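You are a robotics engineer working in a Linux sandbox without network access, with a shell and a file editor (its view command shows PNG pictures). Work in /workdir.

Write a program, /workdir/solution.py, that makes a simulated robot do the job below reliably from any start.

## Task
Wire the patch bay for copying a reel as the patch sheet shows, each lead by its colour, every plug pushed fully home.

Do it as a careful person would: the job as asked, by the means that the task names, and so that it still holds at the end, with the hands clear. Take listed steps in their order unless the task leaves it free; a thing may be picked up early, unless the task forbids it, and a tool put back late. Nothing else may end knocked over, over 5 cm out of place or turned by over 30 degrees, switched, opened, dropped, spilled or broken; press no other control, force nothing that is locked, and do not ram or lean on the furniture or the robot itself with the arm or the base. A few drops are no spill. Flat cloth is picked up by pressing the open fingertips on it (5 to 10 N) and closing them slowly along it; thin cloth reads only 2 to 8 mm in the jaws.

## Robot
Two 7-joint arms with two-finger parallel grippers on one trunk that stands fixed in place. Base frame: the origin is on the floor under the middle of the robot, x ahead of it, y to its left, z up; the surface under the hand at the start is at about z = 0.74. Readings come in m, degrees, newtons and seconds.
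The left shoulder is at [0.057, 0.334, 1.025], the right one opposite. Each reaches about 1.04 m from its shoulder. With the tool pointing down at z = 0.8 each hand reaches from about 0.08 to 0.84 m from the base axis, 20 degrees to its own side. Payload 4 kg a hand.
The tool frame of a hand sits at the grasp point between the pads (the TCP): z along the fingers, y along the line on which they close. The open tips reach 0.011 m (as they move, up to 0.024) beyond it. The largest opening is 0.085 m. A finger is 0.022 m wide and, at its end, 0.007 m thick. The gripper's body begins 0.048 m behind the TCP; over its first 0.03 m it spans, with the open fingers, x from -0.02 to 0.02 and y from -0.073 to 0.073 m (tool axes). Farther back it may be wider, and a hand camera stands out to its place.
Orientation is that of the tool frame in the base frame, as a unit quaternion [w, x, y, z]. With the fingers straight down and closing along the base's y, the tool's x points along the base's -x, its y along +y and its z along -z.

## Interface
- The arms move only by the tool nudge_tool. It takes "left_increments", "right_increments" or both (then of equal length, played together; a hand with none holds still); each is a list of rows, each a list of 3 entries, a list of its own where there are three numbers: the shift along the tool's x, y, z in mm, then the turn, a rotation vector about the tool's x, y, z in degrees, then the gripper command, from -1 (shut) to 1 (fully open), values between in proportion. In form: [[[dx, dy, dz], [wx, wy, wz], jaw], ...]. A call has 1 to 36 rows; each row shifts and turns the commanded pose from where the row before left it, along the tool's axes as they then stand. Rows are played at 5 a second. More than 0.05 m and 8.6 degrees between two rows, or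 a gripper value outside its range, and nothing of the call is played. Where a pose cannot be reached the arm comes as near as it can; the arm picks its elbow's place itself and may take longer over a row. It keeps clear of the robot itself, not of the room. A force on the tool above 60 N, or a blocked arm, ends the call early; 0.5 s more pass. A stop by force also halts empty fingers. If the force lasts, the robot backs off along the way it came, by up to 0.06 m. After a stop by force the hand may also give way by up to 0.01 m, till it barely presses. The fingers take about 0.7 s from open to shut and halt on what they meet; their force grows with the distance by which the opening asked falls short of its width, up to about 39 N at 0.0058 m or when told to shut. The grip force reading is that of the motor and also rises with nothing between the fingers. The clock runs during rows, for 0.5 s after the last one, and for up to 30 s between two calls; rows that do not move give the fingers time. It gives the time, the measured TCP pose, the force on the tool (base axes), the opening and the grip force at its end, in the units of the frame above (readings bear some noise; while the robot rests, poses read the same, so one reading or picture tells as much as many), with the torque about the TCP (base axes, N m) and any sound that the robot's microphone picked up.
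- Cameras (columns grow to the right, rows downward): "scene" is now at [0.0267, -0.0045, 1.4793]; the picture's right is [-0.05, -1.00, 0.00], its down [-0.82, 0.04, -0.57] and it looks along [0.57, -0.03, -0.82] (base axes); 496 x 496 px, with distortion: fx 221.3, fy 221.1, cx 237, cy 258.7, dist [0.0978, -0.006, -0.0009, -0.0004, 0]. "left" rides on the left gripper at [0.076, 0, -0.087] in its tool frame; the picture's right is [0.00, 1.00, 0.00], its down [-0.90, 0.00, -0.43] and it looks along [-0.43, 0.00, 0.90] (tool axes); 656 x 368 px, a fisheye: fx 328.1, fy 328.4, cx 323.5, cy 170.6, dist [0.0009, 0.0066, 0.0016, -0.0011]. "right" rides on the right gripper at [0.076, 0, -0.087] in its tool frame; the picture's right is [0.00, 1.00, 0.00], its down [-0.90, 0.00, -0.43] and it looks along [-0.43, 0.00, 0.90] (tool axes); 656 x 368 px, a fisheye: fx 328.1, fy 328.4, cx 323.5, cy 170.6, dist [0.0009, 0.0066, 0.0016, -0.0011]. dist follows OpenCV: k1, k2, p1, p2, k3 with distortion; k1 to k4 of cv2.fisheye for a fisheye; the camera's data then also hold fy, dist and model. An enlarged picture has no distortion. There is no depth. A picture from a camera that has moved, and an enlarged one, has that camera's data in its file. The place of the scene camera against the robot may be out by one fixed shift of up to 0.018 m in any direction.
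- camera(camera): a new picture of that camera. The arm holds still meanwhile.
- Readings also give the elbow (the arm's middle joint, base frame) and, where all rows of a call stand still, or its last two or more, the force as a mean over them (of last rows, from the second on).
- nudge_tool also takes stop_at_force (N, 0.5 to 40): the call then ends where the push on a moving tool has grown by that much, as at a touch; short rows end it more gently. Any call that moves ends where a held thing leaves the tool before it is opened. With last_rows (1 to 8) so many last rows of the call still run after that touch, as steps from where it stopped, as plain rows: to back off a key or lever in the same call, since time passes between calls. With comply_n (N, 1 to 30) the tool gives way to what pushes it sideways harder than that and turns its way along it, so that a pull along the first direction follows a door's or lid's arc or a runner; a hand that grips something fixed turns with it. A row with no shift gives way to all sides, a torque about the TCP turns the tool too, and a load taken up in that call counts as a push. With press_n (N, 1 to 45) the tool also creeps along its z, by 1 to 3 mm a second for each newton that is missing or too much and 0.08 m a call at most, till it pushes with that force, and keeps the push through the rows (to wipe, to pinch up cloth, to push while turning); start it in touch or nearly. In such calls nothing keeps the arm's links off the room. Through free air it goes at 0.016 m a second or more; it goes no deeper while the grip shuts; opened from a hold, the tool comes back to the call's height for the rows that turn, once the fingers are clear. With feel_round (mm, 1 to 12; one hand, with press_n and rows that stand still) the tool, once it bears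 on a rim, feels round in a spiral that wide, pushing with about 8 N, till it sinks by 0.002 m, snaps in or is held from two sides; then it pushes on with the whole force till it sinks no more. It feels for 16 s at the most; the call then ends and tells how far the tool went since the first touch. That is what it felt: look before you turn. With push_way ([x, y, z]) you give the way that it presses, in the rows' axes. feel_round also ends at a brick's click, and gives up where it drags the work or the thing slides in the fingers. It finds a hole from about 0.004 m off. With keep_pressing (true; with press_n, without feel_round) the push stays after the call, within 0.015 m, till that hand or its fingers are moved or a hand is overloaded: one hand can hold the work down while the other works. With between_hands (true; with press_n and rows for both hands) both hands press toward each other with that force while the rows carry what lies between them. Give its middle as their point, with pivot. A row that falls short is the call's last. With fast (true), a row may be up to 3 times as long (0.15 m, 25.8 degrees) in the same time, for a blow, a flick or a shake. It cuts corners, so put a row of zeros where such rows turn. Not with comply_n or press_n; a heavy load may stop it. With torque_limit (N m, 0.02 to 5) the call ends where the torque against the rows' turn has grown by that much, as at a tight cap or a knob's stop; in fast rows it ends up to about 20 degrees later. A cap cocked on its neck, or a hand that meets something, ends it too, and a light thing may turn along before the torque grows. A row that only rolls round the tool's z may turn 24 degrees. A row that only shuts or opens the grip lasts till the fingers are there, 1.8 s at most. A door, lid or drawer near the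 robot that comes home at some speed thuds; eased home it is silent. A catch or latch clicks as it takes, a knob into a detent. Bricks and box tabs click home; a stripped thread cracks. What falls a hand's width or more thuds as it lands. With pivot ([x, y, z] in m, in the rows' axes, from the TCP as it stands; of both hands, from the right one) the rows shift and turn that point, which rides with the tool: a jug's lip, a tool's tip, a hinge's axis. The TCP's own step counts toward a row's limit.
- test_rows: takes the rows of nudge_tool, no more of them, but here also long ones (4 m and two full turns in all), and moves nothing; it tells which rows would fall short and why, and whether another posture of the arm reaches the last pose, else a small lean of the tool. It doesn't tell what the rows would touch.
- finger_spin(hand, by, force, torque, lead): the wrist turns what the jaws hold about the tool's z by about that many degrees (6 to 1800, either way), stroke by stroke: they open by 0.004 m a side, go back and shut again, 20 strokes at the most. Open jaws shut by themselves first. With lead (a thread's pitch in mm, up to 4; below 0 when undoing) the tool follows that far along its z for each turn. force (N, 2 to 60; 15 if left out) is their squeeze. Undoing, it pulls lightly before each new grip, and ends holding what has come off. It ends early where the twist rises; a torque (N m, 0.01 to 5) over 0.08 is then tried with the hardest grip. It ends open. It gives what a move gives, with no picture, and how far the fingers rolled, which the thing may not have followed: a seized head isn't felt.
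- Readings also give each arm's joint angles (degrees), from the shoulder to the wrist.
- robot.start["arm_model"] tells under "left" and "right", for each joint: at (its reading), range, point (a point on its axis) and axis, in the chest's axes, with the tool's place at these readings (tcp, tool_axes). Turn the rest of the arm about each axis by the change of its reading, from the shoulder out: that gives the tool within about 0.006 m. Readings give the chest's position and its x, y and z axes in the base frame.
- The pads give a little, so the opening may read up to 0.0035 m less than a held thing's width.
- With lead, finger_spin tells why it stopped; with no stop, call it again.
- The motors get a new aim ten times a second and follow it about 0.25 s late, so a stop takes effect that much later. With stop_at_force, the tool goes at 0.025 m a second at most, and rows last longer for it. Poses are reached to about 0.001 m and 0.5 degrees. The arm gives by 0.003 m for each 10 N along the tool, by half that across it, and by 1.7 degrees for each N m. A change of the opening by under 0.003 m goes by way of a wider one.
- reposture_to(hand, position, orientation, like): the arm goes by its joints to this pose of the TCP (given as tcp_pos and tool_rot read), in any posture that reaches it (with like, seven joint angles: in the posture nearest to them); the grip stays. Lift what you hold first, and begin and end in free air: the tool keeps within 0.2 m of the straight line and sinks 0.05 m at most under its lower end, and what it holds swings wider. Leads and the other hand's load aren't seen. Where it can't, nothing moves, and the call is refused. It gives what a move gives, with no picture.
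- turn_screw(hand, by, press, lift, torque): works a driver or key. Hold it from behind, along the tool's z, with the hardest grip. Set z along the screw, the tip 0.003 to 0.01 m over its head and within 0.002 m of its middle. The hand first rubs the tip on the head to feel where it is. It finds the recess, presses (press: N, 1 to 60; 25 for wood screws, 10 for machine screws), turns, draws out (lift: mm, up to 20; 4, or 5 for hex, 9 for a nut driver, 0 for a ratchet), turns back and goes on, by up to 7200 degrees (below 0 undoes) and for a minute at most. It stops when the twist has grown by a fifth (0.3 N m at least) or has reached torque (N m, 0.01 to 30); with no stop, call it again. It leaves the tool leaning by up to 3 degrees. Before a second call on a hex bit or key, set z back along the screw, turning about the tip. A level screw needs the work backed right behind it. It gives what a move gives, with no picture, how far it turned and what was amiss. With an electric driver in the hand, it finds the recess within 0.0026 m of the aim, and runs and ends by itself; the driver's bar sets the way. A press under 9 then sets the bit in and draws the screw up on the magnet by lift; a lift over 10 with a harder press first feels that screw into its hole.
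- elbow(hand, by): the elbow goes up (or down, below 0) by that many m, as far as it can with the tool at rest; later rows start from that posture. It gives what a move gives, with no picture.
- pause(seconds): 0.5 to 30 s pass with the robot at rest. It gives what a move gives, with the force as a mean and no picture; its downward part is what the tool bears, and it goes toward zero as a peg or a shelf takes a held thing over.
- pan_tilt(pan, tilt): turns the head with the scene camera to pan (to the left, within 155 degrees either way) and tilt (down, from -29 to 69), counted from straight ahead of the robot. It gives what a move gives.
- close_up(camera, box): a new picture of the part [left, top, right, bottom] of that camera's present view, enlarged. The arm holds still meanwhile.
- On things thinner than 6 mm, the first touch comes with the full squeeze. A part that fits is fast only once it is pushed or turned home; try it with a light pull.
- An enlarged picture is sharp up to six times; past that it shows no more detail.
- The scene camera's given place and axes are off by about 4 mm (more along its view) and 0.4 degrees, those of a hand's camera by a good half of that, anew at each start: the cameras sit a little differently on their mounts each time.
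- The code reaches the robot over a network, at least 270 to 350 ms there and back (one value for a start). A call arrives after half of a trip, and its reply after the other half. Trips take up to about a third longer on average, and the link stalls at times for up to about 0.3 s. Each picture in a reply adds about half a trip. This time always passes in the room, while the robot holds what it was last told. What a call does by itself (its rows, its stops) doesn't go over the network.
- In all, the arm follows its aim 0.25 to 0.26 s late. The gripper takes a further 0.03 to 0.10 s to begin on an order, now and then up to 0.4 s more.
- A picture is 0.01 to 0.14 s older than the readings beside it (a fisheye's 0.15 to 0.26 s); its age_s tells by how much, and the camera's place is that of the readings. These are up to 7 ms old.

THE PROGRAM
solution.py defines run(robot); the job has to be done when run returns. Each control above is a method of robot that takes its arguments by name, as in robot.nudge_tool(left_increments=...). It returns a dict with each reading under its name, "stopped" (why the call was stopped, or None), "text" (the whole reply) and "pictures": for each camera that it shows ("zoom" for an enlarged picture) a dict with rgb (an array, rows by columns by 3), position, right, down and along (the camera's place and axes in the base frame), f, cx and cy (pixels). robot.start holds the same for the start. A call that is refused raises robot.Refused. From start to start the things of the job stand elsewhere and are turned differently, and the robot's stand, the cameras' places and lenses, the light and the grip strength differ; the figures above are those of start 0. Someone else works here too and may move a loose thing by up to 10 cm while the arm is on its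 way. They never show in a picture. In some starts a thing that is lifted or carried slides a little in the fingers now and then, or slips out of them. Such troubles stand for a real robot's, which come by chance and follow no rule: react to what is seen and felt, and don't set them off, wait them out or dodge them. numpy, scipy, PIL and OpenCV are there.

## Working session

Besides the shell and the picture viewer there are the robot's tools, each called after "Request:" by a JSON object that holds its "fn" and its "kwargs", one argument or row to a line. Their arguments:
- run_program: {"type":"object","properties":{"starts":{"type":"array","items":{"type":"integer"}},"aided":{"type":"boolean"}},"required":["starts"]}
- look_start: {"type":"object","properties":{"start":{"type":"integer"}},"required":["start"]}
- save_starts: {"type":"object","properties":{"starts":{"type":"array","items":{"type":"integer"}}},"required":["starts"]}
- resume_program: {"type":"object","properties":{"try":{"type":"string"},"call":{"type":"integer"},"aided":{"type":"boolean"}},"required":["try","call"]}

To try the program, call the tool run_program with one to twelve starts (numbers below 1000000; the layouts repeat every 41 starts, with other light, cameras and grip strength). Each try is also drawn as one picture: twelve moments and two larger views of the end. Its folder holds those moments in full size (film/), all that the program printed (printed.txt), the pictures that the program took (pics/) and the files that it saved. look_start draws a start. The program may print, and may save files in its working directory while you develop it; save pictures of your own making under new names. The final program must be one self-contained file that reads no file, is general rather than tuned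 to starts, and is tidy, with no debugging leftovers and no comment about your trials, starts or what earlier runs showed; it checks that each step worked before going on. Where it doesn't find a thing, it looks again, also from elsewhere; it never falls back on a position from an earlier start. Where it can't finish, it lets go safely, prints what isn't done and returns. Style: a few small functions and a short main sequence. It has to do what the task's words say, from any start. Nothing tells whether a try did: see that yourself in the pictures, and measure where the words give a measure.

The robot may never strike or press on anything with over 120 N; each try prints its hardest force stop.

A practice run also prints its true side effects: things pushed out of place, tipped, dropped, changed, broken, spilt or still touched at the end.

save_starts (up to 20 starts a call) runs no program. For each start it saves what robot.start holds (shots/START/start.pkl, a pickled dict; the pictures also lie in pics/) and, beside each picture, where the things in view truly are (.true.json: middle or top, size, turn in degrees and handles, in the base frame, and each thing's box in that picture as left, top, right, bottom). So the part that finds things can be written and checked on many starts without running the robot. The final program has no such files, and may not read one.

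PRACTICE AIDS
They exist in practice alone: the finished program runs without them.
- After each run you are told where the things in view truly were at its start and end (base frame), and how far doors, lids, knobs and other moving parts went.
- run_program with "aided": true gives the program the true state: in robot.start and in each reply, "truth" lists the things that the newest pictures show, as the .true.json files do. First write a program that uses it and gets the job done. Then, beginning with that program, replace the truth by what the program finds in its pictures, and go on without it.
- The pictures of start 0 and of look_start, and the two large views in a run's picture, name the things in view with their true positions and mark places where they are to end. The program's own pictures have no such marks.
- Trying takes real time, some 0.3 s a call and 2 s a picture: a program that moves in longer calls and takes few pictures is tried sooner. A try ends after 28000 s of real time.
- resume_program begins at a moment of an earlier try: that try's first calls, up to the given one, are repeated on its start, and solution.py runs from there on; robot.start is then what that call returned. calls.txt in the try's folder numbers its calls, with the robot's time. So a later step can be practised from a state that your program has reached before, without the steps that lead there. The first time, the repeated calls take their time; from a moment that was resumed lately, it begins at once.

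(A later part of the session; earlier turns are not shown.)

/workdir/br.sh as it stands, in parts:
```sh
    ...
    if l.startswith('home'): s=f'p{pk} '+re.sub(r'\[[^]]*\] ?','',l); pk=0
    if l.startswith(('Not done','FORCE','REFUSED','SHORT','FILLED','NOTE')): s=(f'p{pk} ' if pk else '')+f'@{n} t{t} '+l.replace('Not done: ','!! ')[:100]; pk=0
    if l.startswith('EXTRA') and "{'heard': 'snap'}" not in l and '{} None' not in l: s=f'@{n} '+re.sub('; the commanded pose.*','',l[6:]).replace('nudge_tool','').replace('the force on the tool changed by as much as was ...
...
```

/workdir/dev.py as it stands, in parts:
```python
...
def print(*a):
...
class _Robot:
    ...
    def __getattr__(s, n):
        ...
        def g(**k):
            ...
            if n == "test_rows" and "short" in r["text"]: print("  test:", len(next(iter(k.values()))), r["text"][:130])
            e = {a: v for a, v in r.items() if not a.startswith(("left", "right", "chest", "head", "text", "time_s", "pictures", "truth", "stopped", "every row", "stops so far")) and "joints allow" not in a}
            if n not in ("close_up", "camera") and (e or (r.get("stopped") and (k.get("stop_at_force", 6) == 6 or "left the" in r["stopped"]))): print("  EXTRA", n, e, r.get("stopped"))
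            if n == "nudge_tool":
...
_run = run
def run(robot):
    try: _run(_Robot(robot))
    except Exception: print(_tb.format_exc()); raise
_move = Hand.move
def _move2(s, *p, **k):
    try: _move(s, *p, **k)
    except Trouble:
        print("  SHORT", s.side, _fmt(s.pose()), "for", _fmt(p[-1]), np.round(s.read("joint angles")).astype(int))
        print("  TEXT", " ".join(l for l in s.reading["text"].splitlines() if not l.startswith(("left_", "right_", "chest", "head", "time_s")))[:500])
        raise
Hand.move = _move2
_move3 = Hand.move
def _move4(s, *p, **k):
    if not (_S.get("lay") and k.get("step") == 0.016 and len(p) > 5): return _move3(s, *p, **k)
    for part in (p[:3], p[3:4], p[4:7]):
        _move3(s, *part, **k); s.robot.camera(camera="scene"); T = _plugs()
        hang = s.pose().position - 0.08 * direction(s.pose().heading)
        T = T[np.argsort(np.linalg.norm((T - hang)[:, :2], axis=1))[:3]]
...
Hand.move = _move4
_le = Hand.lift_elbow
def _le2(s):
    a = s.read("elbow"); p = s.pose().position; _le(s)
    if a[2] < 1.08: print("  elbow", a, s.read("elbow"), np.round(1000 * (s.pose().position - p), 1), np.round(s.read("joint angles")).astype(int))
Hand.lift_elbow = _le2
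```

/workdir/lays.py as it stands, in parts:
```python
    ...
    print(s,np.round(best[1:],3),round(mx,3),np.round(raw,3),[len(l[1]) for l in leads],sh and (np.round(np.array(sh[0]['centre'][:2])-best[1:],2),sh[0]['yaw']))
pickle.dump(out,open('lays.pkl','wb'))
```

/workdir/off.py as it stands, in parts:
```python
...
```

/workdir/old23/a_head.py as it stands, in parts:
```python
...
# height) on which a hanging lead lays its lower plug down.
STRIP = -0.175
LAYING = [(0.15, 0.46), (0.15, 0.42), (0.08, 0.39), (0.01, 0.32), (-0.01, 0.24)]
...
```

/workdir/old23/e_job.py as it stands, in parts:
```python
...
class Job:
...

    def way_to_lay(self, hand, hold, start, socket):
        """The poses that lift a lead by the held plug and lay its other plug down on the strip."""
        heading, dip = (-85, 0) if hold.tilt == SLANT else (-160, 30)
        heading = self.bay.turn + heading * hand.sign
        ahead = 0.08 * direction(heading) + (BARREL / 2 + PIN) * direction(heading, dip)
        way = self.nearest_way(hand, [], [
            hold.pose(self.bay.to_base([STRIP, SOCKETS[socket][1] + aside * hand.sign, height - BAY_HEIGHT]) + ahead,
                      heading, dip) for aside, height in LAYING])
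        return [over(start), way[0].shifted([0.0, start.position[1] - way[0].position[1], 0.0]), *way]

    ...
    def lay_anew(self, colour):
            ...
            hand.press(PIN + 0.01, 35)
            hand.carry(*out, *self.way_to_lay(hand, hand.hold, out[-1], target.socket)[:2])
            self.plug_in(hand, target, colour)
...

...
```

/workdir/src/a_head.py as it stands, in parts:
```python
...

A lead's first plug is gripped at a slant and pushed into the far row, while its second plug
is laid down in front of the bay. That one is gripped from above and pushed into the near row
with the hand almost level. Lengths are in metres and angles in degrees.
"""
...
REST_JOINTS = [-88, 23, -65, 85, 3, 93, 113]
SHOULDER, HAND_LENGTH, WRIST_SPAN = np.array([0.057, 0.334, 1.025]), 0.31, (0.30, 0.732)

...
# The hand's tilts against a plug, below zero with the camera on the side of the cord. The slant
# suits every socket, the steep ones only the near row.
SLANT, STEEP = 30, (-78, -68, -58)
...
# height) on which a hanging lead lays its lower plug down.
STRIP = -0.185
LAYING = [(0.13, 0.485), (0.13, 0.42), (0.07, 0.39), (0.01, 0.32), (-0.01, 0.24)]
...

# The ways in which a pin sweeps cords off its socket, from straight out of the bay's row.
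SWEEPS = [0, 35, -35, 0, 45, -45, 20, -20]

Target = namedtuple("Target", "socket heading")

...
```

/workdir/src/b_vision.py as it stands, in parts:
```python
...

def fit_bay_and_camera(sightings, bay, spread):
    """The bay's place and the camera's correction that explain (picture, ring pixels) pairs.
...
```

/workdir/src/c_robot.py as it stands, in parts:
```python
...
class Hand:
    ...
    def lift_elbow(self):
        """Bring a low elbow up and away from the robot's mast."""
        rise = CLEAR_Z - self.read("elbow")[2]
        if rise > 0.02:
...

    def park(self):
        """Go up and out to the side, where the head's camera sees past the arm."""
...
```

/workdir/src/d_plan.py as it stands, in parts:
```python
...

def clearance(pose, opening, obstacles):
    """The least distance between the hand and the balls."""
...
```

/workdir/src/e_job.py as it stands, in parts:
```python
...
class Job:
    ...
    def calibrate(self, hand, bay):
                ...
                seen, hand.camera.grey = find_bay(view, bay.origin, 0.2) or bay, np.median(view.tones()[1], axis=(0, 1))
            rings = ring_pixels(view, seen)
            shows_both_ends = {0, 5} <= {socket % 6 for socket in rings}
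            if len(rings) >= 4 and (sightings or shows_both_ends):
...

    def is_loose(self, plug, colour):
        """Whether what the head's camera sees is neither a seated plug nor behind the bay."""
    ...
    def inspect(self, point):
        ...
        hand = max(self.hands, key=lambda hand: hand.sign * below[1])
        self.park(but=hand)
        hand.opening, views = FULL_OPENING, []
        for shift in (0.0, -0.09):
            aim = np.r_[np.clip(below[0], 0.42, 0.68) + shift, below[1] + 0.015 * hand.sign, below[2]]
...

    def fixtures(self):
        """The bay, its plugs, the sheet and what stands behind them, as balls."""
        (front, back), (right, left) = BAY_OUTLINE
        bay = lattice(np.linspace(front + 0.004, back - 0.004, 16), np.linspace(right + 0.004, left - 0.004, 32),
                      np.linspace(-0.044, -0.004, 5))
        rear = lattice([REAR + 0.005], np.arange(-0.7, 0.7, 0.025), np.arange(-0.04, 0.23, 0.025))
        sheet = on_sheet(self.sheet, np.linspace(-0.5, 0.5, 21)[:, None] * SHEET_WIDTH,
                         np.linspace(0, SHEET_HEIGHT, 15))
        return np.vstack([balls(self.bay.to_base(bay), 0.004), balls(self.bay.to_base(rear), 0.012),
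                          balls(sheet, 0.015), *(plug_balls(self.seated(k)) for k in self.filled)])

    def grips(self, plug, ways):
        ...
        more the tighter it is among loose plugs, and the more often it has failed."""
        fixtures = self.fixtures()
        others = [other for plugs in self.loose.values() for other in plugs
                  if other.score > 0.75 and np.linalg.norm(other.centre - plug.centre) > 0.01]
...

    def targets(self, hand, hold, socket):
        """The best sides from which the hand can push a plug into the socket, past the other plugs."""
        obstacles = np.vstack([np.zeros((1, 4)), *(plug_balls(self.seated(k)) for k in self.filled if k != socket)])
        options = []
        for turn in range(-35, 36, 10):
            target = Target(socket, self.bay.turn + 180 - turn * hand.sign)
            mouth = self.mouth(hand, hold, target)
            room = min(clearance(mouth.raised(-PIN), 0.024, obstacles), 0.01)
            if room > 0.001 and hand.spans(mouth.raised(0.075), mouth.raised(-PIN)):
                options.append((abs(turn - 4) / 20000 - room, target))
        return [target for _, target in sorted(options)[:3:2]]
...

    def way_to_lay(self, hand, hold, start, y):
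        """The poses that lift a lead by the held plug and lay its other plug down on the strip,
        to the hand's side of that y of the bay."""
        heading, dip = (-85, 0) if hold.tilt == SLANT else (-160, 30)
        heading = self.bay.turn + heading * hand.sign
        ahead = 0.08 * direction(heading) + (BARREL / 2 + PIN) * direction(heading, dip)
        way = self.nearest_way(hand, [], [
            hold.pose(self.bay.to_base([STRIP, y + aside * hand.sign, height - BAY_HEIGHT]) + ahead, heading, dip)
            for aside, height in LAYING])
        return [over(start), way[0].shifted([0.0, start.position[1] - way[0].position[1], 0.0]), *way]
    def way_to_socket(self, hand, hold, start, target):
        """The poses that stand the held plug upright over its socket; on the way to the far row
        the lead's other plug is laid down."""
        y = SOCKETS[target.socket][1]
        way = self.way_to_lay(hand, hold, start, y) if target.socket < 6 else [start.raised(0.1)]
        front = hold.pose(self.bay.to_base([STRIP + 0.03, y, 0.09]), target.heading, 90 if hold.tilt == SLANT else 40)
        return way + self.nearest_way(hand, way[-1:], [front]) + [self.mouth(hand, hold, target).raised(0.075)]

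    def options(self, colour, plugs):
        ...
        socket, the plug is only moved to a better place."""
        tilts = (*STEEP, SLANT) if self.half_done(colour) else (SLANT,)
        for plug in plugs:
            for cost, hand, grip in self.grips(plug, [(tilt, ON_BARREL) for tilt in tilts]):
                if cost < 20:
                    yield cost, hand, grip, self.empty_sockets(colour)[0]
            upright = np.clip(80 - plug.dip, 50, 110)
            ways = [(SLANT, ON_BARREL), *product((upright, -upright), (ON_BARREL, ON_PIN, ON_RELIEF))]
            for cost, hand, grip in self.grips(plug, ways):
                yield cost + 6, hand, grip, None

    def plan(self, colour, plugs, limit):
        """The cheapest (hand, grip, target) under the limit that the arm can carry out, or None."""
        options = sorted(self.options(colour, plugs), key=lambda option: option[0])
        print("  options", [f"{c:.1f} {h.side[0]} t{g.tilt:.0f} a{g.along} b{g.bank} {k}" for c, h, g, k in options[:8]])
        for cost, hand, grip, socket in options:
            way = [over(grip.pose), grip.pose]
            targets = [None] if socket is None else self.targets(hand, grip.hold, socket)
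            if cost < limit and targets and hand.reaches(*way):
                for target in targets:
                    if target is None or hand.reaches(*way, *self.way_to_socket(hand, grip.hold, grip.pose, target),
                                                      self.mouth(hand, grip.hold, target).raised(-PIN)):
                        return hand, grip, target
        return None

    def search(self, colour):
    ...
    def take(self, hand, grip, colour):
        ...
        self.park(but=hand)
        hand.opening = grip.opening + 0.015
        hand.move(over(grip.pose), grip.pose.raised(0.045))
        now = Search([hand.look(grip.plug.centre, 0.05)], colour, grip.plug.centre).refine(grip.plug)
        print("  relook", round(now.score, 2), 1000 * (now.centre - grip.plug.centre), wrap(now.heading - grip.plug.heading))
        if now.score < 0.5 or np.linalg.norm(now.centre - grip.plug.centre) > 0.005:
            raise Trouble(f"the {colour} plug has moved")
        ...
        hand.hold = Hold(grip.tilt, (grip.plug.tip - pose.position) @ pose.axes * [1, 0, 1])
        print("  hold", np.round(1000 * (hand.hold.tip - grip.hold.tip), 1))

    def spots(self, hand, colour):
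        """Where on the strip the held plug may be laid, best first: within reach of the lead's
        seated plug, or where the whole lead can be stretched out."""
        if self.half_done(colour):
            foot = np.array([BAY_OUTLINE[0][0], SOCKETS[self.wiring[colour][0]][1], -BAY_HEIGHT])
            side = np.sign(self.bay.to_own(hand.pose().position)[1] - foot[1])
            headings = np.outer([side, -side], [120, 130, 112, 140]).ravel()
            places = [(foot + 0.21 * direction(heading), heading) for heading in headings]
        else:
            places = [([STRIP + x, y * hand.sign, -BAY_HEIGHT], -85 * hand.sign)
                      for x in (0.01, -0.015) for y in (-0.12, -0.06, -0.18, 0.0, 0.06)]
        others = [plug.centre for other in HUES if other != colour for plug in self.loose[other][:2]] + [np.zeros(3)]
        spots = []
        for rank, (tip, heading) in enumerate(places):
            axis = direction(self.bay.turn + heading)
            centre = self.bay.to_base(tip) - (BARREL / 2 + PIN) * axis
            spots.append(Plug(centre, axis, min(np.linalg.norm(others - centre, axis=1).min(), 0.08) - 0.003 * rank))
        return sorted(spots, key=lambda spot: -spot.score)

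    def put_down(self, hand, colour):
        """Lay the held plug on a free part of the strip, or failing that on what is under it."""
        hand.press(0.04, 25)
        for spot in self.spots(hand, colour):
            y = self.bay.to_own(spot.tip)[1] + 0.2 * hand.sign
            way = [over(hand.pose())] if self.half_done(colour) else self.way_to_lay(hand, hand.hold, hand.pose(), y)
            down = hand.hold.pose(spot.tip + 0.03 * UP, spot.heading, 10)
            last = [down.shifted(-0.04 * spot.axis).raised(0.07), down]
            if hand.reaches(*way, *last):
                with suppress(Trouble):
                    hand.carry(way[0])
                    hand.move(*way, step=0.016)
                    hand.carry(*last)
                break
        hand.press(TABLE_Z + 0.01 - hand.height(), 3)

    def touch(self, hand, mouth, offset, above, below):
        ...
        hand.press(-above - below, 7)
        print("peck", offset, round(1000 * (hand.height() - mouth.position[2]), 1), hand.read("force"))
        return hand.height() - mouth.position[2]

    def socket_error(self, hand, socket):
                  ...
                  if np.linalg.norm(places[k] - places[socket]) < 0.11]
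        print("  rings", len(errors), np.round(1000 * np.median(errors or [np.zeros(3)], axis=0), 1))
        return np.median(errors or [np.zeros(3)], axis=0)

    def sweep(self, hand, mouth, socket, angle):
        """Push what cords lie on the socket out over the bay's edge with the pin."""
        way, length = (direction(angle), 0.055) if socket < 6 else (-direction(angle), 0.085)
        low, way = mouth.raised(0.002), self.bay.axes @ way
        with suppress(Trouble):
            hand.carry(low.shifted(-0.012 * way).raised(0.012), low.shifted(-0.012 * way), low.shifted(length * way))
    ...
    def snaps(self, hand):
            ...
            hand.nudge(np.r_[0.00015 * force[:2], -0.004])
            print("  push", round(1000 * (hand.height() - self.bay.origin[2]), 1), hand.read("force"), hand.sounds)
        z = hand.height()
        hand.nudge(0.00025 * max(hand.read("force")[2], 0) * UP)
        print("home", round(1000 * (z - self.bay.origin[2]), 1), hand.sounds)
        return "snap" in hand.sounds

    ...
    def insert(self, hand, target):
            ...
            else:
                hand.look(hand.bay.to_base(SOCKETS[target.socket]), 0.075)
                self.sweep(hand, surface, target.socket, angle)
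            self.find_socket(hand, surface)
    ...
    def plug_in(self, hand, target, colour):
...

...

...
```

```bash
cd /workdir && python - <<'E'
import re
def sub(path, pairs):
    s=open(path).read()
    for a,b in pairs:
        assert s.count(a)==1,(path,a,s.count(a))
        s=s.replace(a,b)
    open(path,'w').write(s)

sub('src/a_head.py',[
('''A lead's first plug is gripped at a slant and pushed into the far row, while its second plug
is laid down in front of the bay. That one is gripped from above and pushed into the near row
with the hand almost level. Lengths are in metres and angles in degrees.''',
'''A lead's first plug is gripped at a slant and pushed home, and on the way its second plug is
laid down in front of the bay. That one is gripped from above and pushed home with the hand
almost level. Lengths are in metres and angles in degrees.'''),
('''# suits every socket, the steep ones only the near row.''','''# suits every socket, the steep ones only those at the bay's front and ends.'''),
('STRIP = -0.185','STRIP = -0.175'),
('SWEEPS = [0, 35, -35, 0, 45, -45, 20, -20]','SWEEPS = [0, 35, -35, 0]'),
("from straight out of the bay's row.","from straight out over the bay's edge."),
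('Target = namedtuple("Target", "socket heading")','# A socket, the heading of the plug in it, and whether that is the first plug of its lead.\nTarget = namedtuple("Target", "socket heading first")'),
])

sub('src/b_vision.py',[
('''def fit_bay_and_camera(''','''def nearby_ring_pixels(view, bay):
    """The same for a bay that may be some millimetres from where the camera expects it."""
    shifts = lattice([0, -0.005, 0.005], [0, -0.005, 0.005], [0])
    return max((ring_pixels(view, Place(*bay.origin + shift, bay.turn)) for shift in shifts), key=len)


def fit_bay_and_camera('''),
])

s=open('src/c_robot.py').read()
s=s[:s.index('    def park(self):')]+'''    def withdraw(self):
        """Draw the open fingers back; a low wrist goes up as well, to keep away from the shoulder."""
        pose = self.pose().withdrawn(0.07)
        with suppress(Trouble):
            self.move(pose if pose.dip > 50 else pose._replace(dip=50).raised(0.02), step=0.025)

    def park(self):
        """Go up and out to the side, where the head's camera sees past the arm."""
        rest = Pose(np.array([0.35, 0.5 * self.sign, CLEAR_Z]), -90 * self.sign, 70)
        orientation = np.roll(Rotation.from_matrix(rest.axes).as_quat(), 1).tolist()
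        self.opening = max(self.opening, 0.03)
        for x in (min(self.pose().position[0], 0.47), 0.62, 0.4, 0.55):
            if self.parked:
                return
            (_, y, z), heading, dip, _ = self.pose()
            self.play(self.rows([Pose(np.array([x, y, max(z, CLEAR_Z)]), heading, max(dip, 70))], 0.04))
            if self.height() > CLEAR_Z - 0.12:
                try:
                    self.reading = self.robot.reposture_to(hand=self.side, position=rest.position.tolist(),
                                                           orientation=orientation, like=REST_JOINTS)
                except self.robot.Refused:
                    self.play(self.rows([rest], 0.04))
                self.parked = np.linalg.norm(self.pose().position - rest.position) < 0.05
        if not self.parked:
            raise Trouble(f"the {self.side} hand cannot get out of the way")
'''
s=s.replace('rise = CLEAR_Z - self.read("elbow")[2]','rise = SHOULDER[2] + 0.15 - self.read("elbow")[2]')
open('src/c_robot.py','w').write(s)

sub('src/e_job.py',[
('rings = ring_pixels(view, seen)\n            shows','rings = nearby_ring_pixels(view, seen)\n            shows'),
('''    def is_loose(self, plug, colour):''','''    def first_socket(self, colour):
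        return next(socket for socket in self.wiring[colour] if socket in self.filled)

    def next_socket(self, hand, colour):
        """The far socket comes first, unless it is at the end of the bay away from the hand."""
        sockets = self.empty_sockets(colour)
        return sockets[-1] if at_end(sockets[0], -hand.sign) else sockets[0]

    def is_loose(self, plug, colour):'''),
('''    def fixtures(self):
        """The bay, its plugs, the sheet and what stands behind them, as balls."""
        (front, back), (right, left) = BAY_OUTLINE
        bay = lattice(np.linspace(front + 0.004, back - 0.004, 16), np.linspace(right + 0.004, left - 0.004, 32),
                      np.linspace(-0.044, -0.004, 5))
        rear =''','''    def uprights(self, but=None):
        """The seated plugs, the sheet and what stands behind the bay, as balls."""
        rear ='''),
('''        return np.vstack([balls(self.bay.to_base(bay), 0.004), balls(self.bay.to_base(rear), 0.012),
                          balls(sheet, 0.015), *(plug_balls(self.seated(k)) for k in self.filled)])
''','''        return np.vstack([balls(self.bay.to_base(rear), 0.012), balls(sheet, 0.015),
                          *(plug_balls(self.seated(k)) for k in self.filled if k != but)])
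'''),
('''        fixtures = self.fixtures()
''','''        fixtures = np.vstack([bay_balls(self.bay), self.uprights()])
'''),
('''    def targets(self, hand, hold, socket):
        """The best sides from which the hand can push a plug into the socket, past the other plugs."""
        obstacles = np.vstack([np.zeros((1, 4)), *(plug_balls(self.seated(k)) for k in self.filled if k != socket)])
        options = []
        for turn in range(-35, 36, 10):
            target = Target(socket, self.bay.turn + 180 - turn * hand.sign)
''','''    def targets(self, hand, hold, socket, first):
        """The best sides from which the hand can push a plug into the socket, past the other plugs."""
        obstacles, options = self.uprights(but=socket), []
        turns = (5, -5, 15, -15, 25, -25, 35, -35)
        if comes_from_end(hold, socket):
            turns = (78, 84, 72, 90, 66) if at_end(socket, hand.sign) else ()
        for rank, turn in enumerate(turns):
            target = Target(socket, self.bay.turn + 180 - turn * hand.sign, first)
'''),
('options.append((abs(turn - 4) / 20000 - room, target))','options.append((rank / 4000 - room, target))'),
('''    def way_to_lay(self, hand, hold, start, y):
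        """The poses that lift a lead by the held plug and lay its other plug down on the strip,
        to the hand's side of that y of the bay."""
        heading, dip = (-85, 0) if hold.tilt == SLANT else (-160, 30)
        heading = self.bay.turn + heading * hand.sign
        ahead = 0.08 * direction(heading) + (BARREL / 2 + PIN) * direction(heading, dip)
        way = self.nearest_way(hand, [], [
            hold.pose(self.bay.to_base([STRIP, y + aside * hand.sign, height - BAY_HEIGHT]) + ahead, heading, dip)
''','''    def way_to_lay(self, hand, hold, start, socket):
        """The poses that lift a lead by the held plug and lay its other plug down on the strip,
        to the hand's side of the socket and beyond the bay's corner."""
        heading, y = self.bay.turn - 85 * hand.sign, SOCKETS[socket][1]
        y += hand.sign * np.clip(0.07 - hand.sign * y, 0.0, 0.1)
        ahead = (0.08 + BARREL / 2 + PIN) * direction(heading)
        way = self.nearest_way(hand, [], [
            hold.pose(self.bay.to_base([STRIP, y + aside * hand.sign, height - BAY_HEIGHT]) + ahead, heading, 0)
'''),
('''        """The poses that stand the held plug upright over its socket; on the way to the far row
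        the lead's other plug is laid down."""
        y = SOCKETS[target.socket][1]
        way = self.way_to_lay(hand, hold, start, y) if target.socket < 6 else [start.raised(0.1)]
        front = hold.pose(self.bay.to_base([STRIP + 0.03, y, 0.09]), target.heading, 90 if hold.tilt == SLANT else 40)
        return way + self.nearest_way(hand, way[-1:], [front]) + [self.mouth(hand, hold, target).raised(0.075)]
''','''        """The poses that stand the held plug upright over its socket, or over the bay's end beside it."""
        way = self.way_to_lay(hand, hold, start, target.socket) if target.first else [start.raised(0.1)]
        beside = self.bay.axes[:, 1] * 0.06 * hand.sign * comes_from_end(hold, target.socket)
        front = self.bay.to_base([STRIP + 0.02, SOCKETS[target.socket][1], 0.09]) + beside
        front = hold.pose(front, target.heading, 90 if hold.tilt == SLANT else 40)
        hover = self.mouth(hand, hold, target).raised(0.075).shifted(beside)
        return way + self.nearest_way(hand, way[-1:], [front]) + [hover]
'''),
('''        tilts = (*STEEP, SLANT) if self.half_done(colour) else (SLANT,)
        for plug in plugs:
            for cost, hand, grip in self.grips(plug, [(tilt, ON_BARREL) for tilt in tilts]):
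                if cost < 20:
                    yield cost, hand, grip, self.empty_sockets(colour)[0]
            upright = np.clip(80 - plug.dip, 50, 110)
            ways = [(SLANT, ON_BARREL), *product((upright, -upright), (ON_BARREL, ON_PIN, ON_RELIEF))]
            for cost, hand, grip in self.grips(plug, ways):
''','''        second = self.half_done(colour)
        for plug in plugs:
            for cost, hand, grip in self.grips(plug, product((*STEEP, SLANT) if second else (SLANT,), [ON_BARREL])):
                if cost < 20:
                    yield cost + 8 * (second and grip.tilt == SLANT), hand, grip, self.next_socket(hand, colour)
            upright = np.clip(80 - plug.dip, 50, 110) * (-1 if second else 1)
            for cost, hand, grip in self.grips(plug, product((upright, -upright), (ON_BARREL, ON_PIN, ON_RELIEF))):
'''),
('''        options = sorted(self.options(colour, plugs), key=lambda option: option[0])
        print("  options", [f"{c:.1f} {h.side[0]} t{g.tilt:.0f} a{g.along} b{g.bank} {k}" for c, h, g, k in options[:8]])
        for cost, hand, grip, socket in options:
            way = [over(grip.pose), grip.pose]
            targets = [None] if socket is None else self.targets(hand, grip.hold, socket)
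            if cost < limit and targets and hand.reaches(*way):
                for target in targets:
                    if target is None or hand.reaches(*way, *self.way_to_socket(hand, grip.hold, grip.pose, target),
                                                      self.mouth(hand, grip.hold, target).raised(-PIN)):
                        return hand, grip, target
        return None
''','''        for cost, hand, grip, socket in sorted(self.options(colour, plugs), key=lambda option: option[0]):
            targets = [None] if socket is None else self.targets(hand, grip.hold, socket, not self.half_done(colour))
            for target in targets:
                way = [over(grip.pose), grip.pose]
                if target:
                    way += self.way_to_socket(hand, grip.hold, grip.pose, target)
                    way.append(self.mouth(hand, grip.hold, target).raised(-PIN))
                if cost < limit and hand.spans(*way):
                    self.park(but=hand)
                    if hand.reaches(*way):
                        return hand, grip, target
        return None
'''),
('''        self.park(but=hand)
        hand.opening = grip.opening + 0.015
''','''        hand.opening = grip.opening + 0.015
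'''),
('''        print("  relook", round(now.score, 2), 1000 * (now.centre - grip.plug.centre), wrap(now.heading - grip.plug.heading))
''',''),
('''        print("  hold", np.round(1000 * (hand.hold.tip - grip.hold.tip), 1))
''',''),
('''        """Where on the strip the held plug may be laid, best first: within reach of the lead's
        seated plug, or where the whole lead can be stretched out."""
        if self.half_done(colour):
            foot = np.array([BAY_OUTLINE[0][0], SOCKETS[self.wiring[colour][0]][1], -BAY_HEIGHT])
            side = np.sign(self.bay.to_own(hand.pose().position)[1] - foot[1])
            headings = np.outer([side, -side], [120, 130, 112, 140]).ravel()
            places = [(foot + 0.21 * direction(heading), heading) for heading in headings]
        else:
            places = [([STRIP + x, y * hand.sign, -BAY_HEIGHT], -85 * hand.sign)
                      for x in (0.01, -0.015) for y in (-0.12, -0.06, -0.18, 0.0, 0.06)]
''','''        """Where on the strip the held plug may be laid with its cord trailing, best first: pointing
        away from the lead's seated plug, or else ready for the slanting grip."""
        y = self.bay.to_own(hand.pose().position)[1]
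        if self.half_done(colour):
            foot = np.array([BAY_OUTLINE[0][0], SOCKETS[self.first_socket(colour)][1], -BAY_HEIGHT])
            socket = self.next_socket(hand, colour)
            side = np.sign((SOCKETS[socket][1] if socket < 6 else y) - foot[1]) or hand.sign
            headings = np.outer([side, -side], [120, 130, 112, 140]).ravel()
            places = [(foot + 0.21 * direction(heading), heading) for heading in headings]
        else:
            places = [([STRIP + 0.01, hand.sign * np.clip(hand.sign * y - ahead, -0.15, 0.25), -BAY_HEIGHT],
                       -78 * hand.sign) for ahead in (0.12, 0.17, 0.07, 0.22, 0.02, -0.05)]
'''),
('''            y = self.bay.to_own(spot.tip)[1] + 0.2 * hand.sign
            way = [over(hand.pose())] if self.half_done(colour) else self.way_to_lay(hand, hand.hold, hand.pose(), y)
            down = hand.hold.pose(spot.tip + 0.03 * UP, spot.heading, 10)
            last = [down.shifted(-0.04 * spot.axis).raised(0.07), down]
            if hand.reaches(*way, *last):
                with suppress(Trouble):
                    hand.carry(way[0])
                    hand.move(*way, step=0.016)
                    hand.carry(*last)
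                break
''','''            down = hand.hold.pose(spot.tip + 0.03 * UP, spot.heading, 10)
            way = [over(hand.pose()), down.shifted(-0.06 * spot.axis).raised(0.07), down]
            if hand.reaches(*way):
                with suppress(Trouble):
                    hand.carry(*way)
                break
'''),
('''        print("peck", offset, round(1000 * (hand.height() - mouth.position[2]), 1), hand.read("force"))
''',''),
('''        print("  rings", len(errors), np.round(1000 * np.median(errors or [np.zeros(3)], axis=0), 1))
''',''),
('''        way, length = (direction(angle), 0.055) if socket < 6 else (-direction(angle), 0.085)
        low, way = mouth.raised(0.002), self.bay.axes @ way
''','''        way, length = (-direction(mouth.heading + angle), 0.055) if socket < 6 else (-direction(angle), 0.085)
        low = mouth.raised(0.002)
'''),
('''            print("  push", round(1000 * (hand.height() - self.bay.origin[2]), 1), hand.read("force"), hand.sounds)
        z = hand.height()
''',''),
('''        print("home", round(1000 * (z - self.bay.origin[2]), 1), hand.sounds)
''',''),
('''                hand.look(hand.bay.to_base(SOCKETS[target.socket]), 0.075)
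''',''),
('''        hand.carry(last.raised(-0.055))
''','''        hand.carry(last.raised(-0.055), self.mouth(hand, hand.hold, target).raised(0.02))
'''),
('''        hand.grip(max(hand.opening, 0.026))
        with suppress(Trouble):
            hand.move(hand.pose().withdrawn(0.08), step=0.025)
''','''        hand.grip(max(hand.opening, 0.026))
        hand.withdraw()
'''),
('''        self.filled[target.socket] = colour
        hand.grip(0.026)
''','''        self.filled[target.socket] = colour
        hand.opening = 0.026
'''),
('out of that far socket','out of that socket'),
('self.targets(hand, hold, socket):','self.targets(hand, hold, socket, True):'),
('self.plan_anew(self.wiring[colour][0],','self.plan_anew(self.first_socket(colour),'),
('out[-1], SOCKETS[target.socket][1])[:2])','out[-1], target.socket)[:2])'),
('''def run(robot):
    job = Job(robot)
    job.survey()
    while colour := job.next_lead():
        try:
            job.advance(colour)
        except Trouble as trouble:
            print("Not done:", trouble)
            job.setbacks[colour] += 1
    print("FILLED", len(job.filled))
''','''def run(robot):
    job = Job(robot)
    try:
        job.survey()
        while colour := job.next_lead():
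            try:
                job.advance(colour)
            except Trouble as trouble:
                print("Trying again:", trouble)
                job.setbacks[colour] += 1
    except Trouble as trouble:
        print("Giving up:", trouble)
        with suppress(Trouble):
            job.park()
    unfinished = [colour for colour in HUES if list(job.filled.values()).count(colour) < 2]
    print(f"Not plugged in: {', '.join(unfinished)}" if unfinished else "The bay is wired.")
'''),
])
sub('src/d_plan.py',[
('''def clearance(''','''def bay_balls(bay):
    (front, back), (right, left) = BAY_OUTLINE
    inside = lattice(np.linspace(front + 0.004, back - 0.004, 16), np.linspace(right + 0.004, left - 0.004, 32),
                     np.linspace(0.006 - BAY_HEIGHT, -0.004, 5))
    return balls(bay.to_base(inside), 0.004)


def at_end(socket, side):
    """Whether the socket is the last of its row to the left (1) or the right (-1)."""
    return side * SOCKETS[socket][1] > 2 * COLUMN_GAP


def comes_from_end(hold, socket):
    """A level hand cannot pass over the near row, so it comes to the far row from the bay's end."""
    return hold.tilt != SLANT and socket < 6


def clearance('''),
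])
sub('dev.py',[('''if a[2] < 1.08:''','''if a[2] < 1.15:'''),
('_le = Hand.lift_elbow','''_opt = Job.options
def _opt2(s, *a):
    o = sorted(_opt(s, *a), key=lambda o: o[0])
    print("  options", [f"{c:.1f} {h.side[0]} t{g.tilt:.0f} a{g.along} b{g.bank} {k}" for c, h, g, k in o[:8]]); return o
Job.options = _opt2
_touch = Job.touch
def _touch2(s, hand, mouth, offset, *a):
    h = _touch(s, hand, mouth, offset, *a); print("peck", offset, round(1000 * h, 1), hand.read("force")); return h
Job.touch = _touch2
_se = Job.socket_error
def _se2(s, *a):
    e = _se(s, *a); print("  rings", np.round(1000 * e, 1)); return e
Job.socket_error = _se2
_sn = Job.snaps
def _sn2(s, hand):
    r = _sn(s, hand); print("home", round(1000 * (hand.height() - s.bay.origin[2]), 1), hand.sounds); return r
Job.snaps = _sn2
_nu = Hand.nudge
def _nu2(s, shift):
    _nu(s, shift)
    if shift[2] < 0: print("  push", round(1000 * (s.height() - 0.79), 1), s.read("force"), s.sounds)
Hand.nudge = _nu2
_sw = Job.sweep
def _sw2(s, hand, mouth, socket, angle):
    hand.look(hand.bay.to_base(SOCKETS[socket]), 0.075); _sw(s, hand, mouth, socket, angle)
Job.sweep = _sw2
_le = Hand.lift_elbow'''),
('''and "joints allow" not in a}''','''and "joints allow" not in a}
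            if n == "nudge_tool" and "out of reach" in r["text"]: print("  REACH", [l for l in r["text"].splitlines() if "out of reach" in l][0].replace("out of reach, approached as far as the arm can", "")[:110])'''),
])
s=open('br.sh').read()
s=s.replace("('Not done','FORCE','REFUSED','SHORT','FILLED','NOTE')","('Not done','Trying','Giving','Not plugged','The bay','FORCE','REFUSED','SHORT','REACH','FILLED','NOTE')").replace("l.replace('Not done: ','!! ')","re.sub(r'the \\w+ plug had to be moved first','moved',l.replace('Not done: ','!! ').replace('Trying again: ','!! '))")
open('br.sh','w').write(s)
E
cat > t14.py <<'E'
# offline dry run of the planner over all layouts
from off import *
import builtins
L=pickle.load(open('lays.pkl','rb'))
class FH(Hand):
    def __init__(s,side): s.side,s.sign,s.offset,s.opening=side,1 if side=='left' else -1,0,0.03
    def reaches(s,*p): return s.spans(*p)
    def pose(s): return s.p
    def press(s,*a): pass
    def park(s): pass
    def carry(s,*p): s.p=p[-1]
    def move(s,*p,**k): s.p=p[-1]
f=lambda p: p and f"{p[0].side[0]}{p[1].tilt:.0f}"+({0:'',ON_PIN:'p',ON_RELIEF:'r'}[p[1].along])+(f">{p[2].socket}h{p[2].heading:.0f}" if p[2] else '')
for s in map(int,sys.argv[1:]) if sys.argv[1:] else range(40):
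    d=L[s]; bx,by=d['bay']; bx=min(max(bx,0.555),0.705); by={33:0.009}.get(s,by)
    j=Job.__new__(Job); j.hands=[FH('left'),FH('right')]; j.bay=Place(bx,by,0.79,0); j.level=0.7475
    c,yaw=d['sheet'] or ([bx+0.18,by-0.25,0],-96); o=np.array(c[:2])-0.0965*direction(yaw+90)[:2]; j.sheet=Place(*o,0.74,yaw+90)
    for h in j.hands: h.bay=j.bay
    j.wiring=dict(red=(0,10),blue=(2,8),yellow=(3,11),green=(4,6),white=(5,7)); j.filled={}; j.misses=[]; j.setbacks=dict.fromkeys(HUES,0)
    j.loose={c:[Plug(np.r_[p[:2],0.7475],unit(a*[1,1,0]),0.98) for p,a in l[1]] for c,l in zip(HUES,d['leads'])}
    out=f'{s:2d} {bx:.3f} {by:+.3f}'
    def move(p,c):
        h=p[0]; h.p=p[1].pose; h.hold=p[1].hold; j.put_down(h,c)
        if h.p.position[2]<0.77: return None
        hd=h.p.heading+(180 if h.hold.tilt<0 else 0); tip=h.p.position+h.p.axes@h.hold.tip
        return Plug(np.r_[(tip-0.047*direction(hd))[:2],0.7475],direction(hd),0.98)
    for c in sorted(HUES,key=lambda c:(c=='white',min([p.centre[0] for p in j.loose[c]]+[9]))):
        out+=f' | {c[0]}'
        plugs=j.loose[c]
        for k in range(5):
            p=j.plan(c,plugs,np.inf); out+=' '+str(f(p))
            if not p: break
            if p[2]:
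                j.filled[p[2].socket]=c
                if not j.empty_sockets(c): break
                y=SOCKETS[p[2].socket][1]; g=p[0].sign
                plugs=j.loose[c]=[Plug(j.bay.to_base([-.11,y+g*(0.19+np.clip(0.07-g*y,0,0.05)),-0.0425]),direction(125*g),0.98)]
            else:
                q=move(p,c)
                if q is None: out+='!'; break
                plugs=j.loose[c]=[q]
        j.loose[c]=[]
        for k in j.wiring[c]: j.filled[k]=c
    builtins.print(out,flush=True)
E
time python t14.py 0 1 4 8 10 14 19 36
```

```text
 0 0.555 -0.041 | y l30>3h175 l-78>11h175 | b r30>2h175 r-80 r-78>8h185 | r l30>0h175 l-78>10h175 | g r30>4h185 r-78>6h185 | w l30>7h175 r-78>5h258
 1 0.655 +0.059 | y l30>3h175 l-78>11h175 | b r30>2h175 r-80 r-78>8h185 | r l30>0h175 l-78>10h175 | g r80 r30>4h185 r-78>6h185 | w l30>7h175 l-80 r-78>5h258
 4 0.655 -0.141 | b r80 r30>2h185 r-78>8h185 | y r80 r30>3h175 r-78>11h165 | r l30>0h175 l-78>10h175 | g r30>4h185 r-78>6h185 | w l80 l30>7h175 r-78>5h258
 8 0.555 -0.091 | y l30>3h175 l-80p l-78>11h175 | b r30>2h175 r80r r-78>8h175 | g r30>4h195 r-78>6h185 | r l30>0h175 l-78>10h175 | w l30>7h175 r-78>5h258
10 0.555 +0.059 | y l30>3h175 l-78>11h175 | b r30>2h175 r-80 r-78>8h185 | r l30>0h175 l-78>10h175 | g r30>4h185 r-78>6h185 | w l80 l30>7h175 r-78>5h252
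14 0.705 +0.059 | b r30>2h185 r-78>8h185 | y l30>3h175 l-78>11h175 | g r30>4h195 r-78>6h185 | r l80p l30>0h175 l-78>10h175 | w None
19 0.705 -0.141 | b r80 r30>2h185 r-78>8h185 | y l30>3h175 l-78>11h175 | r l30>0h175 l-78>10h175 | g r30>4h185 r-78>6h185 | w l30>7h175 r-78>5h258
36 0.705 -0.141 | b r30>2h185 r-78>8h185 | y l30>3h175 l-78>11h175 | r l30>0h175 l-78>10h175 | g r80 r30>4h185 r-78>6h185 | w l80 l30>7h175 r-78>5h258
real	0m58.882s
user	0m47.684s
sys	0m11.168s
```

```bash
cd /workdir && python - <<'E'
s=open('src/e_job.py').read()
a='''        y = self.bay.to_own(hand.pose().position)[1]
        if self.half_done'''
assert a in s
s=s.replace(a,'''        pose, tilt = hand.pose(), hand.hold.tilt
        y = self.bay.to_own(pose.position)[1]
        if self.half_done''')
a=s[s.index("            places = [([STRIP + 0.01, hand.sign"):s.index("        others = [plug.centre for other in HUES")]
s=s.replace(a,'''            side = hand.sign if tilt == SLANT or abs(y) > 0.2 else -np.sign(tilt * wrap(pose.heading))
            places = [([STRIP + 0.01, side * np.clip(side * y - ahead, -0.15, 0.25), -BAY_HEIGHT], -78 * side)
                      for ahead in (0.12, 0.17, 0.07, 0.22, 0.02, -0.05)]
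''')
open('src/e_job.py','w').write(s)
E
(python t14.py $(seq 0 19) > v/p1.txt &  python t14.py $(seq 20 39) > v/p2.txt; wait); cat v/p1.txt v/p2.txt | sed 's/h1[78]5//g'; python t13.py 024_start12 | head -1
```

```text
 0 0.555 -0.041 | y l30>3 l-78>11 | b r30>2 r-80 r-78>8 | r l30>0 l-78>10 | g r30>4 r-78>6 | w l30>7 r-78>5h258
 1 0.655 +0.059 | y l30>3 l-78>11 | b r30>2 r-80 r-78>8 | r l30>0 l-78>10 | g r80 r30>4 r-78>6 | w l30>7 l-80 r-78>5h258
 2 0.655 -0.041 | b r30>2 r-78>8 | y l30>3 l-78>11 | r l30>0 l-78>10 | g r30>4 r-78>6 | w l30>7 r-78>5h258
 3 0.555 -0.041 | b r30>2 r-78>8 | y l80 l30>3 l-78>11 | r l30>0 l-78>10 | g r30>4 r-78>6 | w l30>7 r-78>5h258
 4 0.655 -0.141 | b r80 r30>2 r-78>8 | y r80 l30>3 l-80p r-78>11h165 | r l30>0 l-78>10 | g r30>4 r-78>6 | w l80 l30>7 r-78>5h258
 5 0.705 -0.041 | b r30>2 r-78>8 | y l30>3 l-78>11 | r l30>0 l-78>10 | g r30>4 r-78>6 | w l80 l30>7 l-80 r-78>5h258
 6 0.555 +0.009 | b r80 l80 l80 l80 l80 | y l30>3 l-80p l-78>11 | r l30>0 l-78>10 | g r30>4 r-78>6 | w l80p l30>7 r-78>5h258
 7 0.605 -0.041 | y l30>3 l-78>11 | b r30>2 r-80 r-78>8 | r l30>0 l-78>10 | g r30>4 r-78>6 | w l30>7 r-78>5h258
 8 0.555 -0.091 | y l30>3 l-80p l-78>11 | b r30>2 r80r r-78>8 | g r30>4h195 r-78>6 | r l30>0 l-78>10 | w l30>7 r-78>5h258
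 9 0.555 -0.041 | b r80 r80 l80 l80 r80 | y l80 l80 r80 l30>3 l-78>11 | g r30>4h195 r-78>6 | r l30>0 l-78>10 | w None
10 0.555 +0.059 | y l30>3 l-78>11 | b r30>2 r-80 r-78>8 | r l30>0 l-78>10 | g r30>4 r-78>6 | w l80 l30>7 r-78>5h252
11 0.655 -0.041 | b r30>2 r-78>8 | y l80 l30>3 l-78>11 | r l30>0 l-78>10 | g r30>4 r-78>6 | w l30>7 r-78>5h258
12 0.705 +0.009 | b r30>2 r-78>8 | y l30>3 l-78>11 | r l30>0 l-78>10 | g r30>4 r-78>6 | w l30>7 l-80 r-78>5h258
13 0.705 +0.009 | y l30>3 l-78>11 | b r30>2 r-80 r-78>8 | r l30>0 l-78>10 | g r30>4 r-78>6 | w l80 l30>7 l-80 r-78>5h258
14 0.705 +0.059 | b r30>2 r-78>8 | y l30>3 l-78>11 | g r30>4h195 r-78>6 | r l80p l30>0 l-78>10 | w None
15 0.605 -0.041 | b r30>2 r-78>8 | y l30>3 l-78>11 | r l30>0 l-78>10 | g r30>4 r-78>6 | w l30>7 r-78>5h258
16 0.605 +0.009 | y l30>3 l-78>11 | b r30>2 r-80 r-78>8 | r l30>0 l-78>10 | g r30>4 r-78>6 | w l30>7 r-78>5h252
17 0.605 -0.141 | b r30>2 r-78>8 | y l30>3 l-78>11 | g r30>4h195 r-78>6 | r l30>0 l-78>10 | w l30>7 r-78>5h258
18 0.605 -0.091 | b r30>2 r-78>8 | y r80 l30>3 l-78>11 | r l30>0 l-78>10 | g r30>4 r-78>6 | w l80 l30>7 r-78>5h258
19 0.705 -0.141 | b r80 r30>2 r-78>8 | y l30>3 l-78>11 | r l30>0 l-78>10 | g r30>4 r-78>6 | w l30>7 r-78>5h258
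20 0.655 -0.091 | y l30>3 l-78>11 | b r30>2 r-80 r-78>8 | r l30>0 l-78>10 | g r30>4 r-78>6 | w l30>7 r-78>5h258
21 0.655 -0.091 | y l30>3 l-78>11 | b r30>2 r-80p r-78>8 | g r30>4h195 r-78>6 | r l30>0 l-78>10 | w l30>7 r-78>5h258
22 0.555 -0.091 | b r80 r80 r80 r80 r80 | y r80 l30>3 l-78>11 | g r30>4h195 r-78>6 | r l30>0 l-78>10 | w l30>7 r-78>5h258
23 0.705 +0.009 | b r30>2 r-78>8 | y l30>3 l-78>11 | g r30>4h195 r-78>6 | r l30>0 l-78>10 | w l80p l30>7 l-80 r-78>5h258
24 0.655 -0.141 | b r30>2 r-78>8 | y r80 l30>3 l-78>11 | r l30>0 l-78>10 | g r30>4 r-78>6 | w l80 l30>7 r-78>5h258
25 0.705 -0.091 | y l30>3 l-78>11 | b r30>2 r80r r-78>8 | g r30>4h195 r-78>6 | r l30>0 l-78>10 | w l30>7 r-78>5h258
26 0.605 -0.141 | y l30>3 l-80p r-78>11h155 | b r30>2 r-80 r-78>8 | r l30>0 l-78>10 | g r30>4 r-78>6 | w l30>7 r-78>5h258
27 0.705 -0.091 | b r30>2 r-78>8 | y l30>3 l-80p l-78>11 | r l30>0 l-78>10 | g r30>4 r-78>6 | w l30>7 r-78>5h258
28 0.555 +0.059 | y l30>3 l-78>11 | b r80 l80 r30>2 r-80 r-78>8 | r l30>0 l-78>10 | g r30>4 r-78>6 | w l30>7 r-78>5h258
29 0.705 +0.059 | b r30>2 r-78>8 | y l80 l30>3 l-80p l-78>11 | r l30>0 l-78>10 | g r80 r30>4 r-78>6 | w l80 l30>7 l-80 r-78>5h258
30 0.705 +0.059 | b r30>2 r-78>8 | y l30>3 l-78>11 | r l30>0 l-78>10 | g r30>4 r-78>6 | w l30>7 l-80 r-78>5h258
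31 0.555 +0.009 | b r80 r80 l80 l80 r80 | y l80 l80 l30>3 l-78>11 | g r30>4h195 r-78>6 | r l30>0 l-78>10 | w l80 l30>7 r-78>5h258
32 0.605 -0.091 | b r30>2 r-78>8 | y l80p l30>3 l-78>11 | r l30>0 l-78>10 | g r30>4 r-78>6 | w l80 l30>7 r-78>5h258
33 0.705 +0.009 | b r30>2 r-78>8 | y l80 l30>3 l-78>11 | r l30>0 l-78>10 | g r80p r30>4 r-78>6 | w l80 l30>7 l-80 r-78>5h258
34 0.655 -0.091 | y l30>3 l-78>11 | b r30>2 r-80 r-78>8 | r l80 l30>0 l-78>10 | g r80 r30>4 r-78>6 | w l80p l30>7 r-78>5h258
35 0.705 -0.041 | b r30>2 r-78>8 | y l30>3 l-78>11 | r l30>0 l-78>10 | g r30>4 r-78>6 | w l30>7 l-80 r-78>5h258
36 0.705 -0.141 | b r30>2 r-78>8 | y l30>3 l-78>11 | r l30>0 l-78>10 | g r80 r30>4 r-78>6 | w l80 l30>7 r-78>5h258
37 0.655 +0.009 | b r30>2 r-78>8 | y l30>3 l-78>11 | r l30>0 l-78>10 | g r30>4 r-78>6 | w l30>7 r-68>5h258
38 0.705 -0.091 | y l30>3 l-78>11 | b r30>2 r-80 r-78>8 | r l30>0 l-78>10 | g r30>4 r-78>6 | w l30>7 r-78>5h252
39 0.605 -0.141 | y l30>3 l-78>11 | b r30>2 r-80 r-78>8 | r l30>0 l-78>10 | g r80 r30>4 r-78>6 | w l30>7 r-78>5h258
024_start12 l | 12 [705.9   4.5] 0.07 | 0 | 0 | 0 | 0 [-0.2 -0.9 -3.4 -0.5  2.9 -0.8]
```

```bash
cd /workdir && python - <<'E'
s=open('src/e_job.py').read()
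a=s[s.index("    def spots(self"):s.index("    def put_down(")]
s=s.replace(a,'''    def spots(self, hand, colour):
        """Where on the strip the held plug may be laid with its cord trailing, best first: pointing
        away from the lead's seated plug, or else where a slanting hand can take it."""
        pose, tilt = hand.pose(), hand.hold.tilt
        y = self.bay.to_own(pose.position)[1]
        if self.half_done(colour):
            foot = np.array([BAY_OUTLINE[0][0], SOCKETS[self.first_socket(colour)][1], -BAY_HEIGHT])
            socket = self.next_socket(hand, colour)
            side = np.sign((SOCKETS[socket][1] if socket < 6 else y) - foot[1]) or hand.sign
            headings = np.outer([side, -side], [120, 130, 112, 140]).ravel()
            places, tilt = [(foot + 0.21 * direction(heading), heading) for heading in headings], STEEP[0]
        else:
            side = hand.sign if tilt == SLANT or abs(y) > 0.2 else -np.sign(tilt * wrap(pose.heading))
            places, tilt = [([x, side * np.clip(side * y - ahead, -0.12, 0.25), -BAY_HEIGHT], -80 * side)
                            for ahead in (0.12, 0.17, 0.07, 0.02, -0.05, -0.12) for x in (STRIP + 0.01, -0.11)], SLANT
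        others = [plug.centre for other in HUES if other != colour for plug in self.loose[other][:2]] + [np.zeros(3)]
        spots = []
        for rank, (tip, heading) in enumerate(places):
            axis = direction(self.bay.turn + heading)
            centre = self.bay.to_base(tip) - (BARREL / 2 + PIN) * axis + BARREL_RADIUS * UP
            room = min(np.linalg.norm(others - centre, axis=1).min(), 0.08)
            spots.append(Plug(centre, axis, room - 0.002 * rank))
        return (spot for spot in sorted(spots, key=lambda spot: -spot.score) if any(self.grips(spot, [(tilt, ON_BARREL)])))

''')
s=s.replace("down = hand.hold.pose(spot.tip + 0.03 * UP, spot.heading, 10)","down = hand.hold.pose(spot.tip + 0.022 * UP, spot.heading, 10)")
open('src/e_job.py','w').write(s)
E
sed -i 's/np.array(\[0.057, 0.334, 1.025\]), 0.31, (0.30, 0.732)/np.array([0.057, 0.334, 1.025]), 0.31, (0.28, 0.732)/' src/a_head.py
sed -i 's/rings=ring_pixels(view,seen)/rings=nearby_ring_pixels(view,seen)/' t13.py
(python t14.py 6 9 22 4 > v/p1.txt &  python t14.py 28 31 3 8 > v/p2.txt; wait); cat v/p1.txt v/p2.txt | sed 's/h1[78]5//g'; python t13.py 024_start12 023_start12| head -3; python - <<'E'
import pickle,numpy as np
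L=pickle.load(open('/workdir/lays.pkl','rb'))
for s in (9,6,22,31):
    print(s,L[s]['bay'],[[(np.round(p[:2]-[0.555,L[s]['bay'][1]],3).tolist(),round(np.degrees(np.arctan2(a[1],a[0])))) for p,a in l[1]] for l in L[s]['leads']])
E
```

```text
 6 0.555 +0.009 | b r80 r30>2 r-80p r-78>8 | y l30>3 l-80p l-78>11 | r l30>0 l-78>10 | g r30>4 r-78>6 | w l80p l30>7 r-78>5h258
 9 0.555 -0.041 | b r80 r30>2 r-78>8 | y l80 l30>3 l-78>11 | g r30>4h195 r-78>6 | r l30>0 l-78>10 | w None
22 0.555 -0.091 | b r30>2 r-78>8 | y r80 l30>3 l-78>11 | g r30>4h195 r-78>6 | r l30>0 l-78>10 | w l30>7 r-78>5h258
 4 0.655 -0.141 | b r80 r30>2 r-78>8 | y r80 l30>3 l-80p r-78>11h165 | r l30>0 l-78>10 | g r30>4 r-78>6 | w l80 l30>7 r-78>5h258
28 0.555 +0.059 | y l30>3 l-78>11 | b r80 r30>2 r-80 r-78>8 | r l30>0 l-78>10 | g r30>4 r-78>6 | w l30>7 r-78>5h258
31 0.555 +0.009 | b r30>2 r-78>8 | y l80 l30>3 l-78>11 | g r30>4h195 r-78>6 | r l30>0 l-78>10 | w l80 l30>7 r-78>5h258
 3 0.555 -0.041 | b r30>2 r-78>8 | y l80 l30>3 l-78>11 | r l30>0 l-78>10 | g r30>4 r-78>6 | w l30>7 r-78>5h258
 8 0.555 -0.091 | y l30>3 l-80p l-78>11 | b r30>2 r80r r-78>8 | g r30>4h195 r-78>6 | r l30>0 l-78>10 | w l30>7 r-78>5h258
024_start12 l | 12 [705.9   4.5] 0.07 | 8 [704.8  10.5] 0.37 | 9 [704.6  10.4] 0.19 | 9 [705.2  10. ] 0.35 | 9 [705.1   9.7] 0.14 [-5.4 -0.1 -4.2 -3.5  0.8 -1.6]
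024_start12 r [0. 0. 0. 0. 0. 0.]
023_start12 l | 8 [700.5   9.4] 0.14 | 9 [706.    9.9] 0.53 | 9 [705.2   9.8] 0.10 | 9 [706.1  10.2] 0.85 | 9 [705.6   9.8] 0.36 [-5.9  0.3 -3.9 -1.2  2.6 -5.8]
9 (0.505, -0.04100000000000001) [[([-0.04, 0.28], -87), ([0.004, 0.283], -87)], [([-0.152, -0.039], 66), ([-0.112, -0.057], 66)], [([-0.142, 0.145], -61), ([-0.104, 0.166], -60)], [([-0.116, -0.152], 71), ([-0.074, -0.166], 71)], [([0.105, 0.252], -82), ([0.149, 0.258], -82)]]
6 (0.555, 0.008999999999999994) [[([-0.093, 0.262], -108), ([-0.051, 0.248], -108)], [([-0.194, -0.062], 54), ([-0.158, -0.088], 54)], [([-0.172, 0.117], -103), ([-0.13, 0.107], -104)], [([-0.031, -0.226], 119), ([-0.07, -0.246], 118)], [([0.052, 0.281], -104), ([0.095, 0.271], -103)]]
22 (0.555, -0.09100000000000003) [[([-0.062, 0.275], -88), ([-0.018, 0.276], -88)], [([-0.165, -0.095], 61), ([-0.126, -0.116], 61)], [([-0.13, 0.058], -80), ([-0.087, 0.065], -80)], [([-0.082, -0.266], 71), ([-0.041, -0.281], 72)], [([0.049, 0.241], -93), ([0.093, 0.239], -92)]]
31 (0.555, 0.008999999999999994) [[([-0.063, 0.254], -84), ([-0.019, 0.259], -83)], [([-0.142, -0.091], 72), ([-0.1, -0.104], 73)], [([-0.137, 0.083], -63), ([-0.098, 0.104], -63)], [([-0.083, -0.259], 74), ([-0.041, -0.272], 75)], [([0.032, 0.289], -104), ([0.075, 0.279], -103)]]
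```

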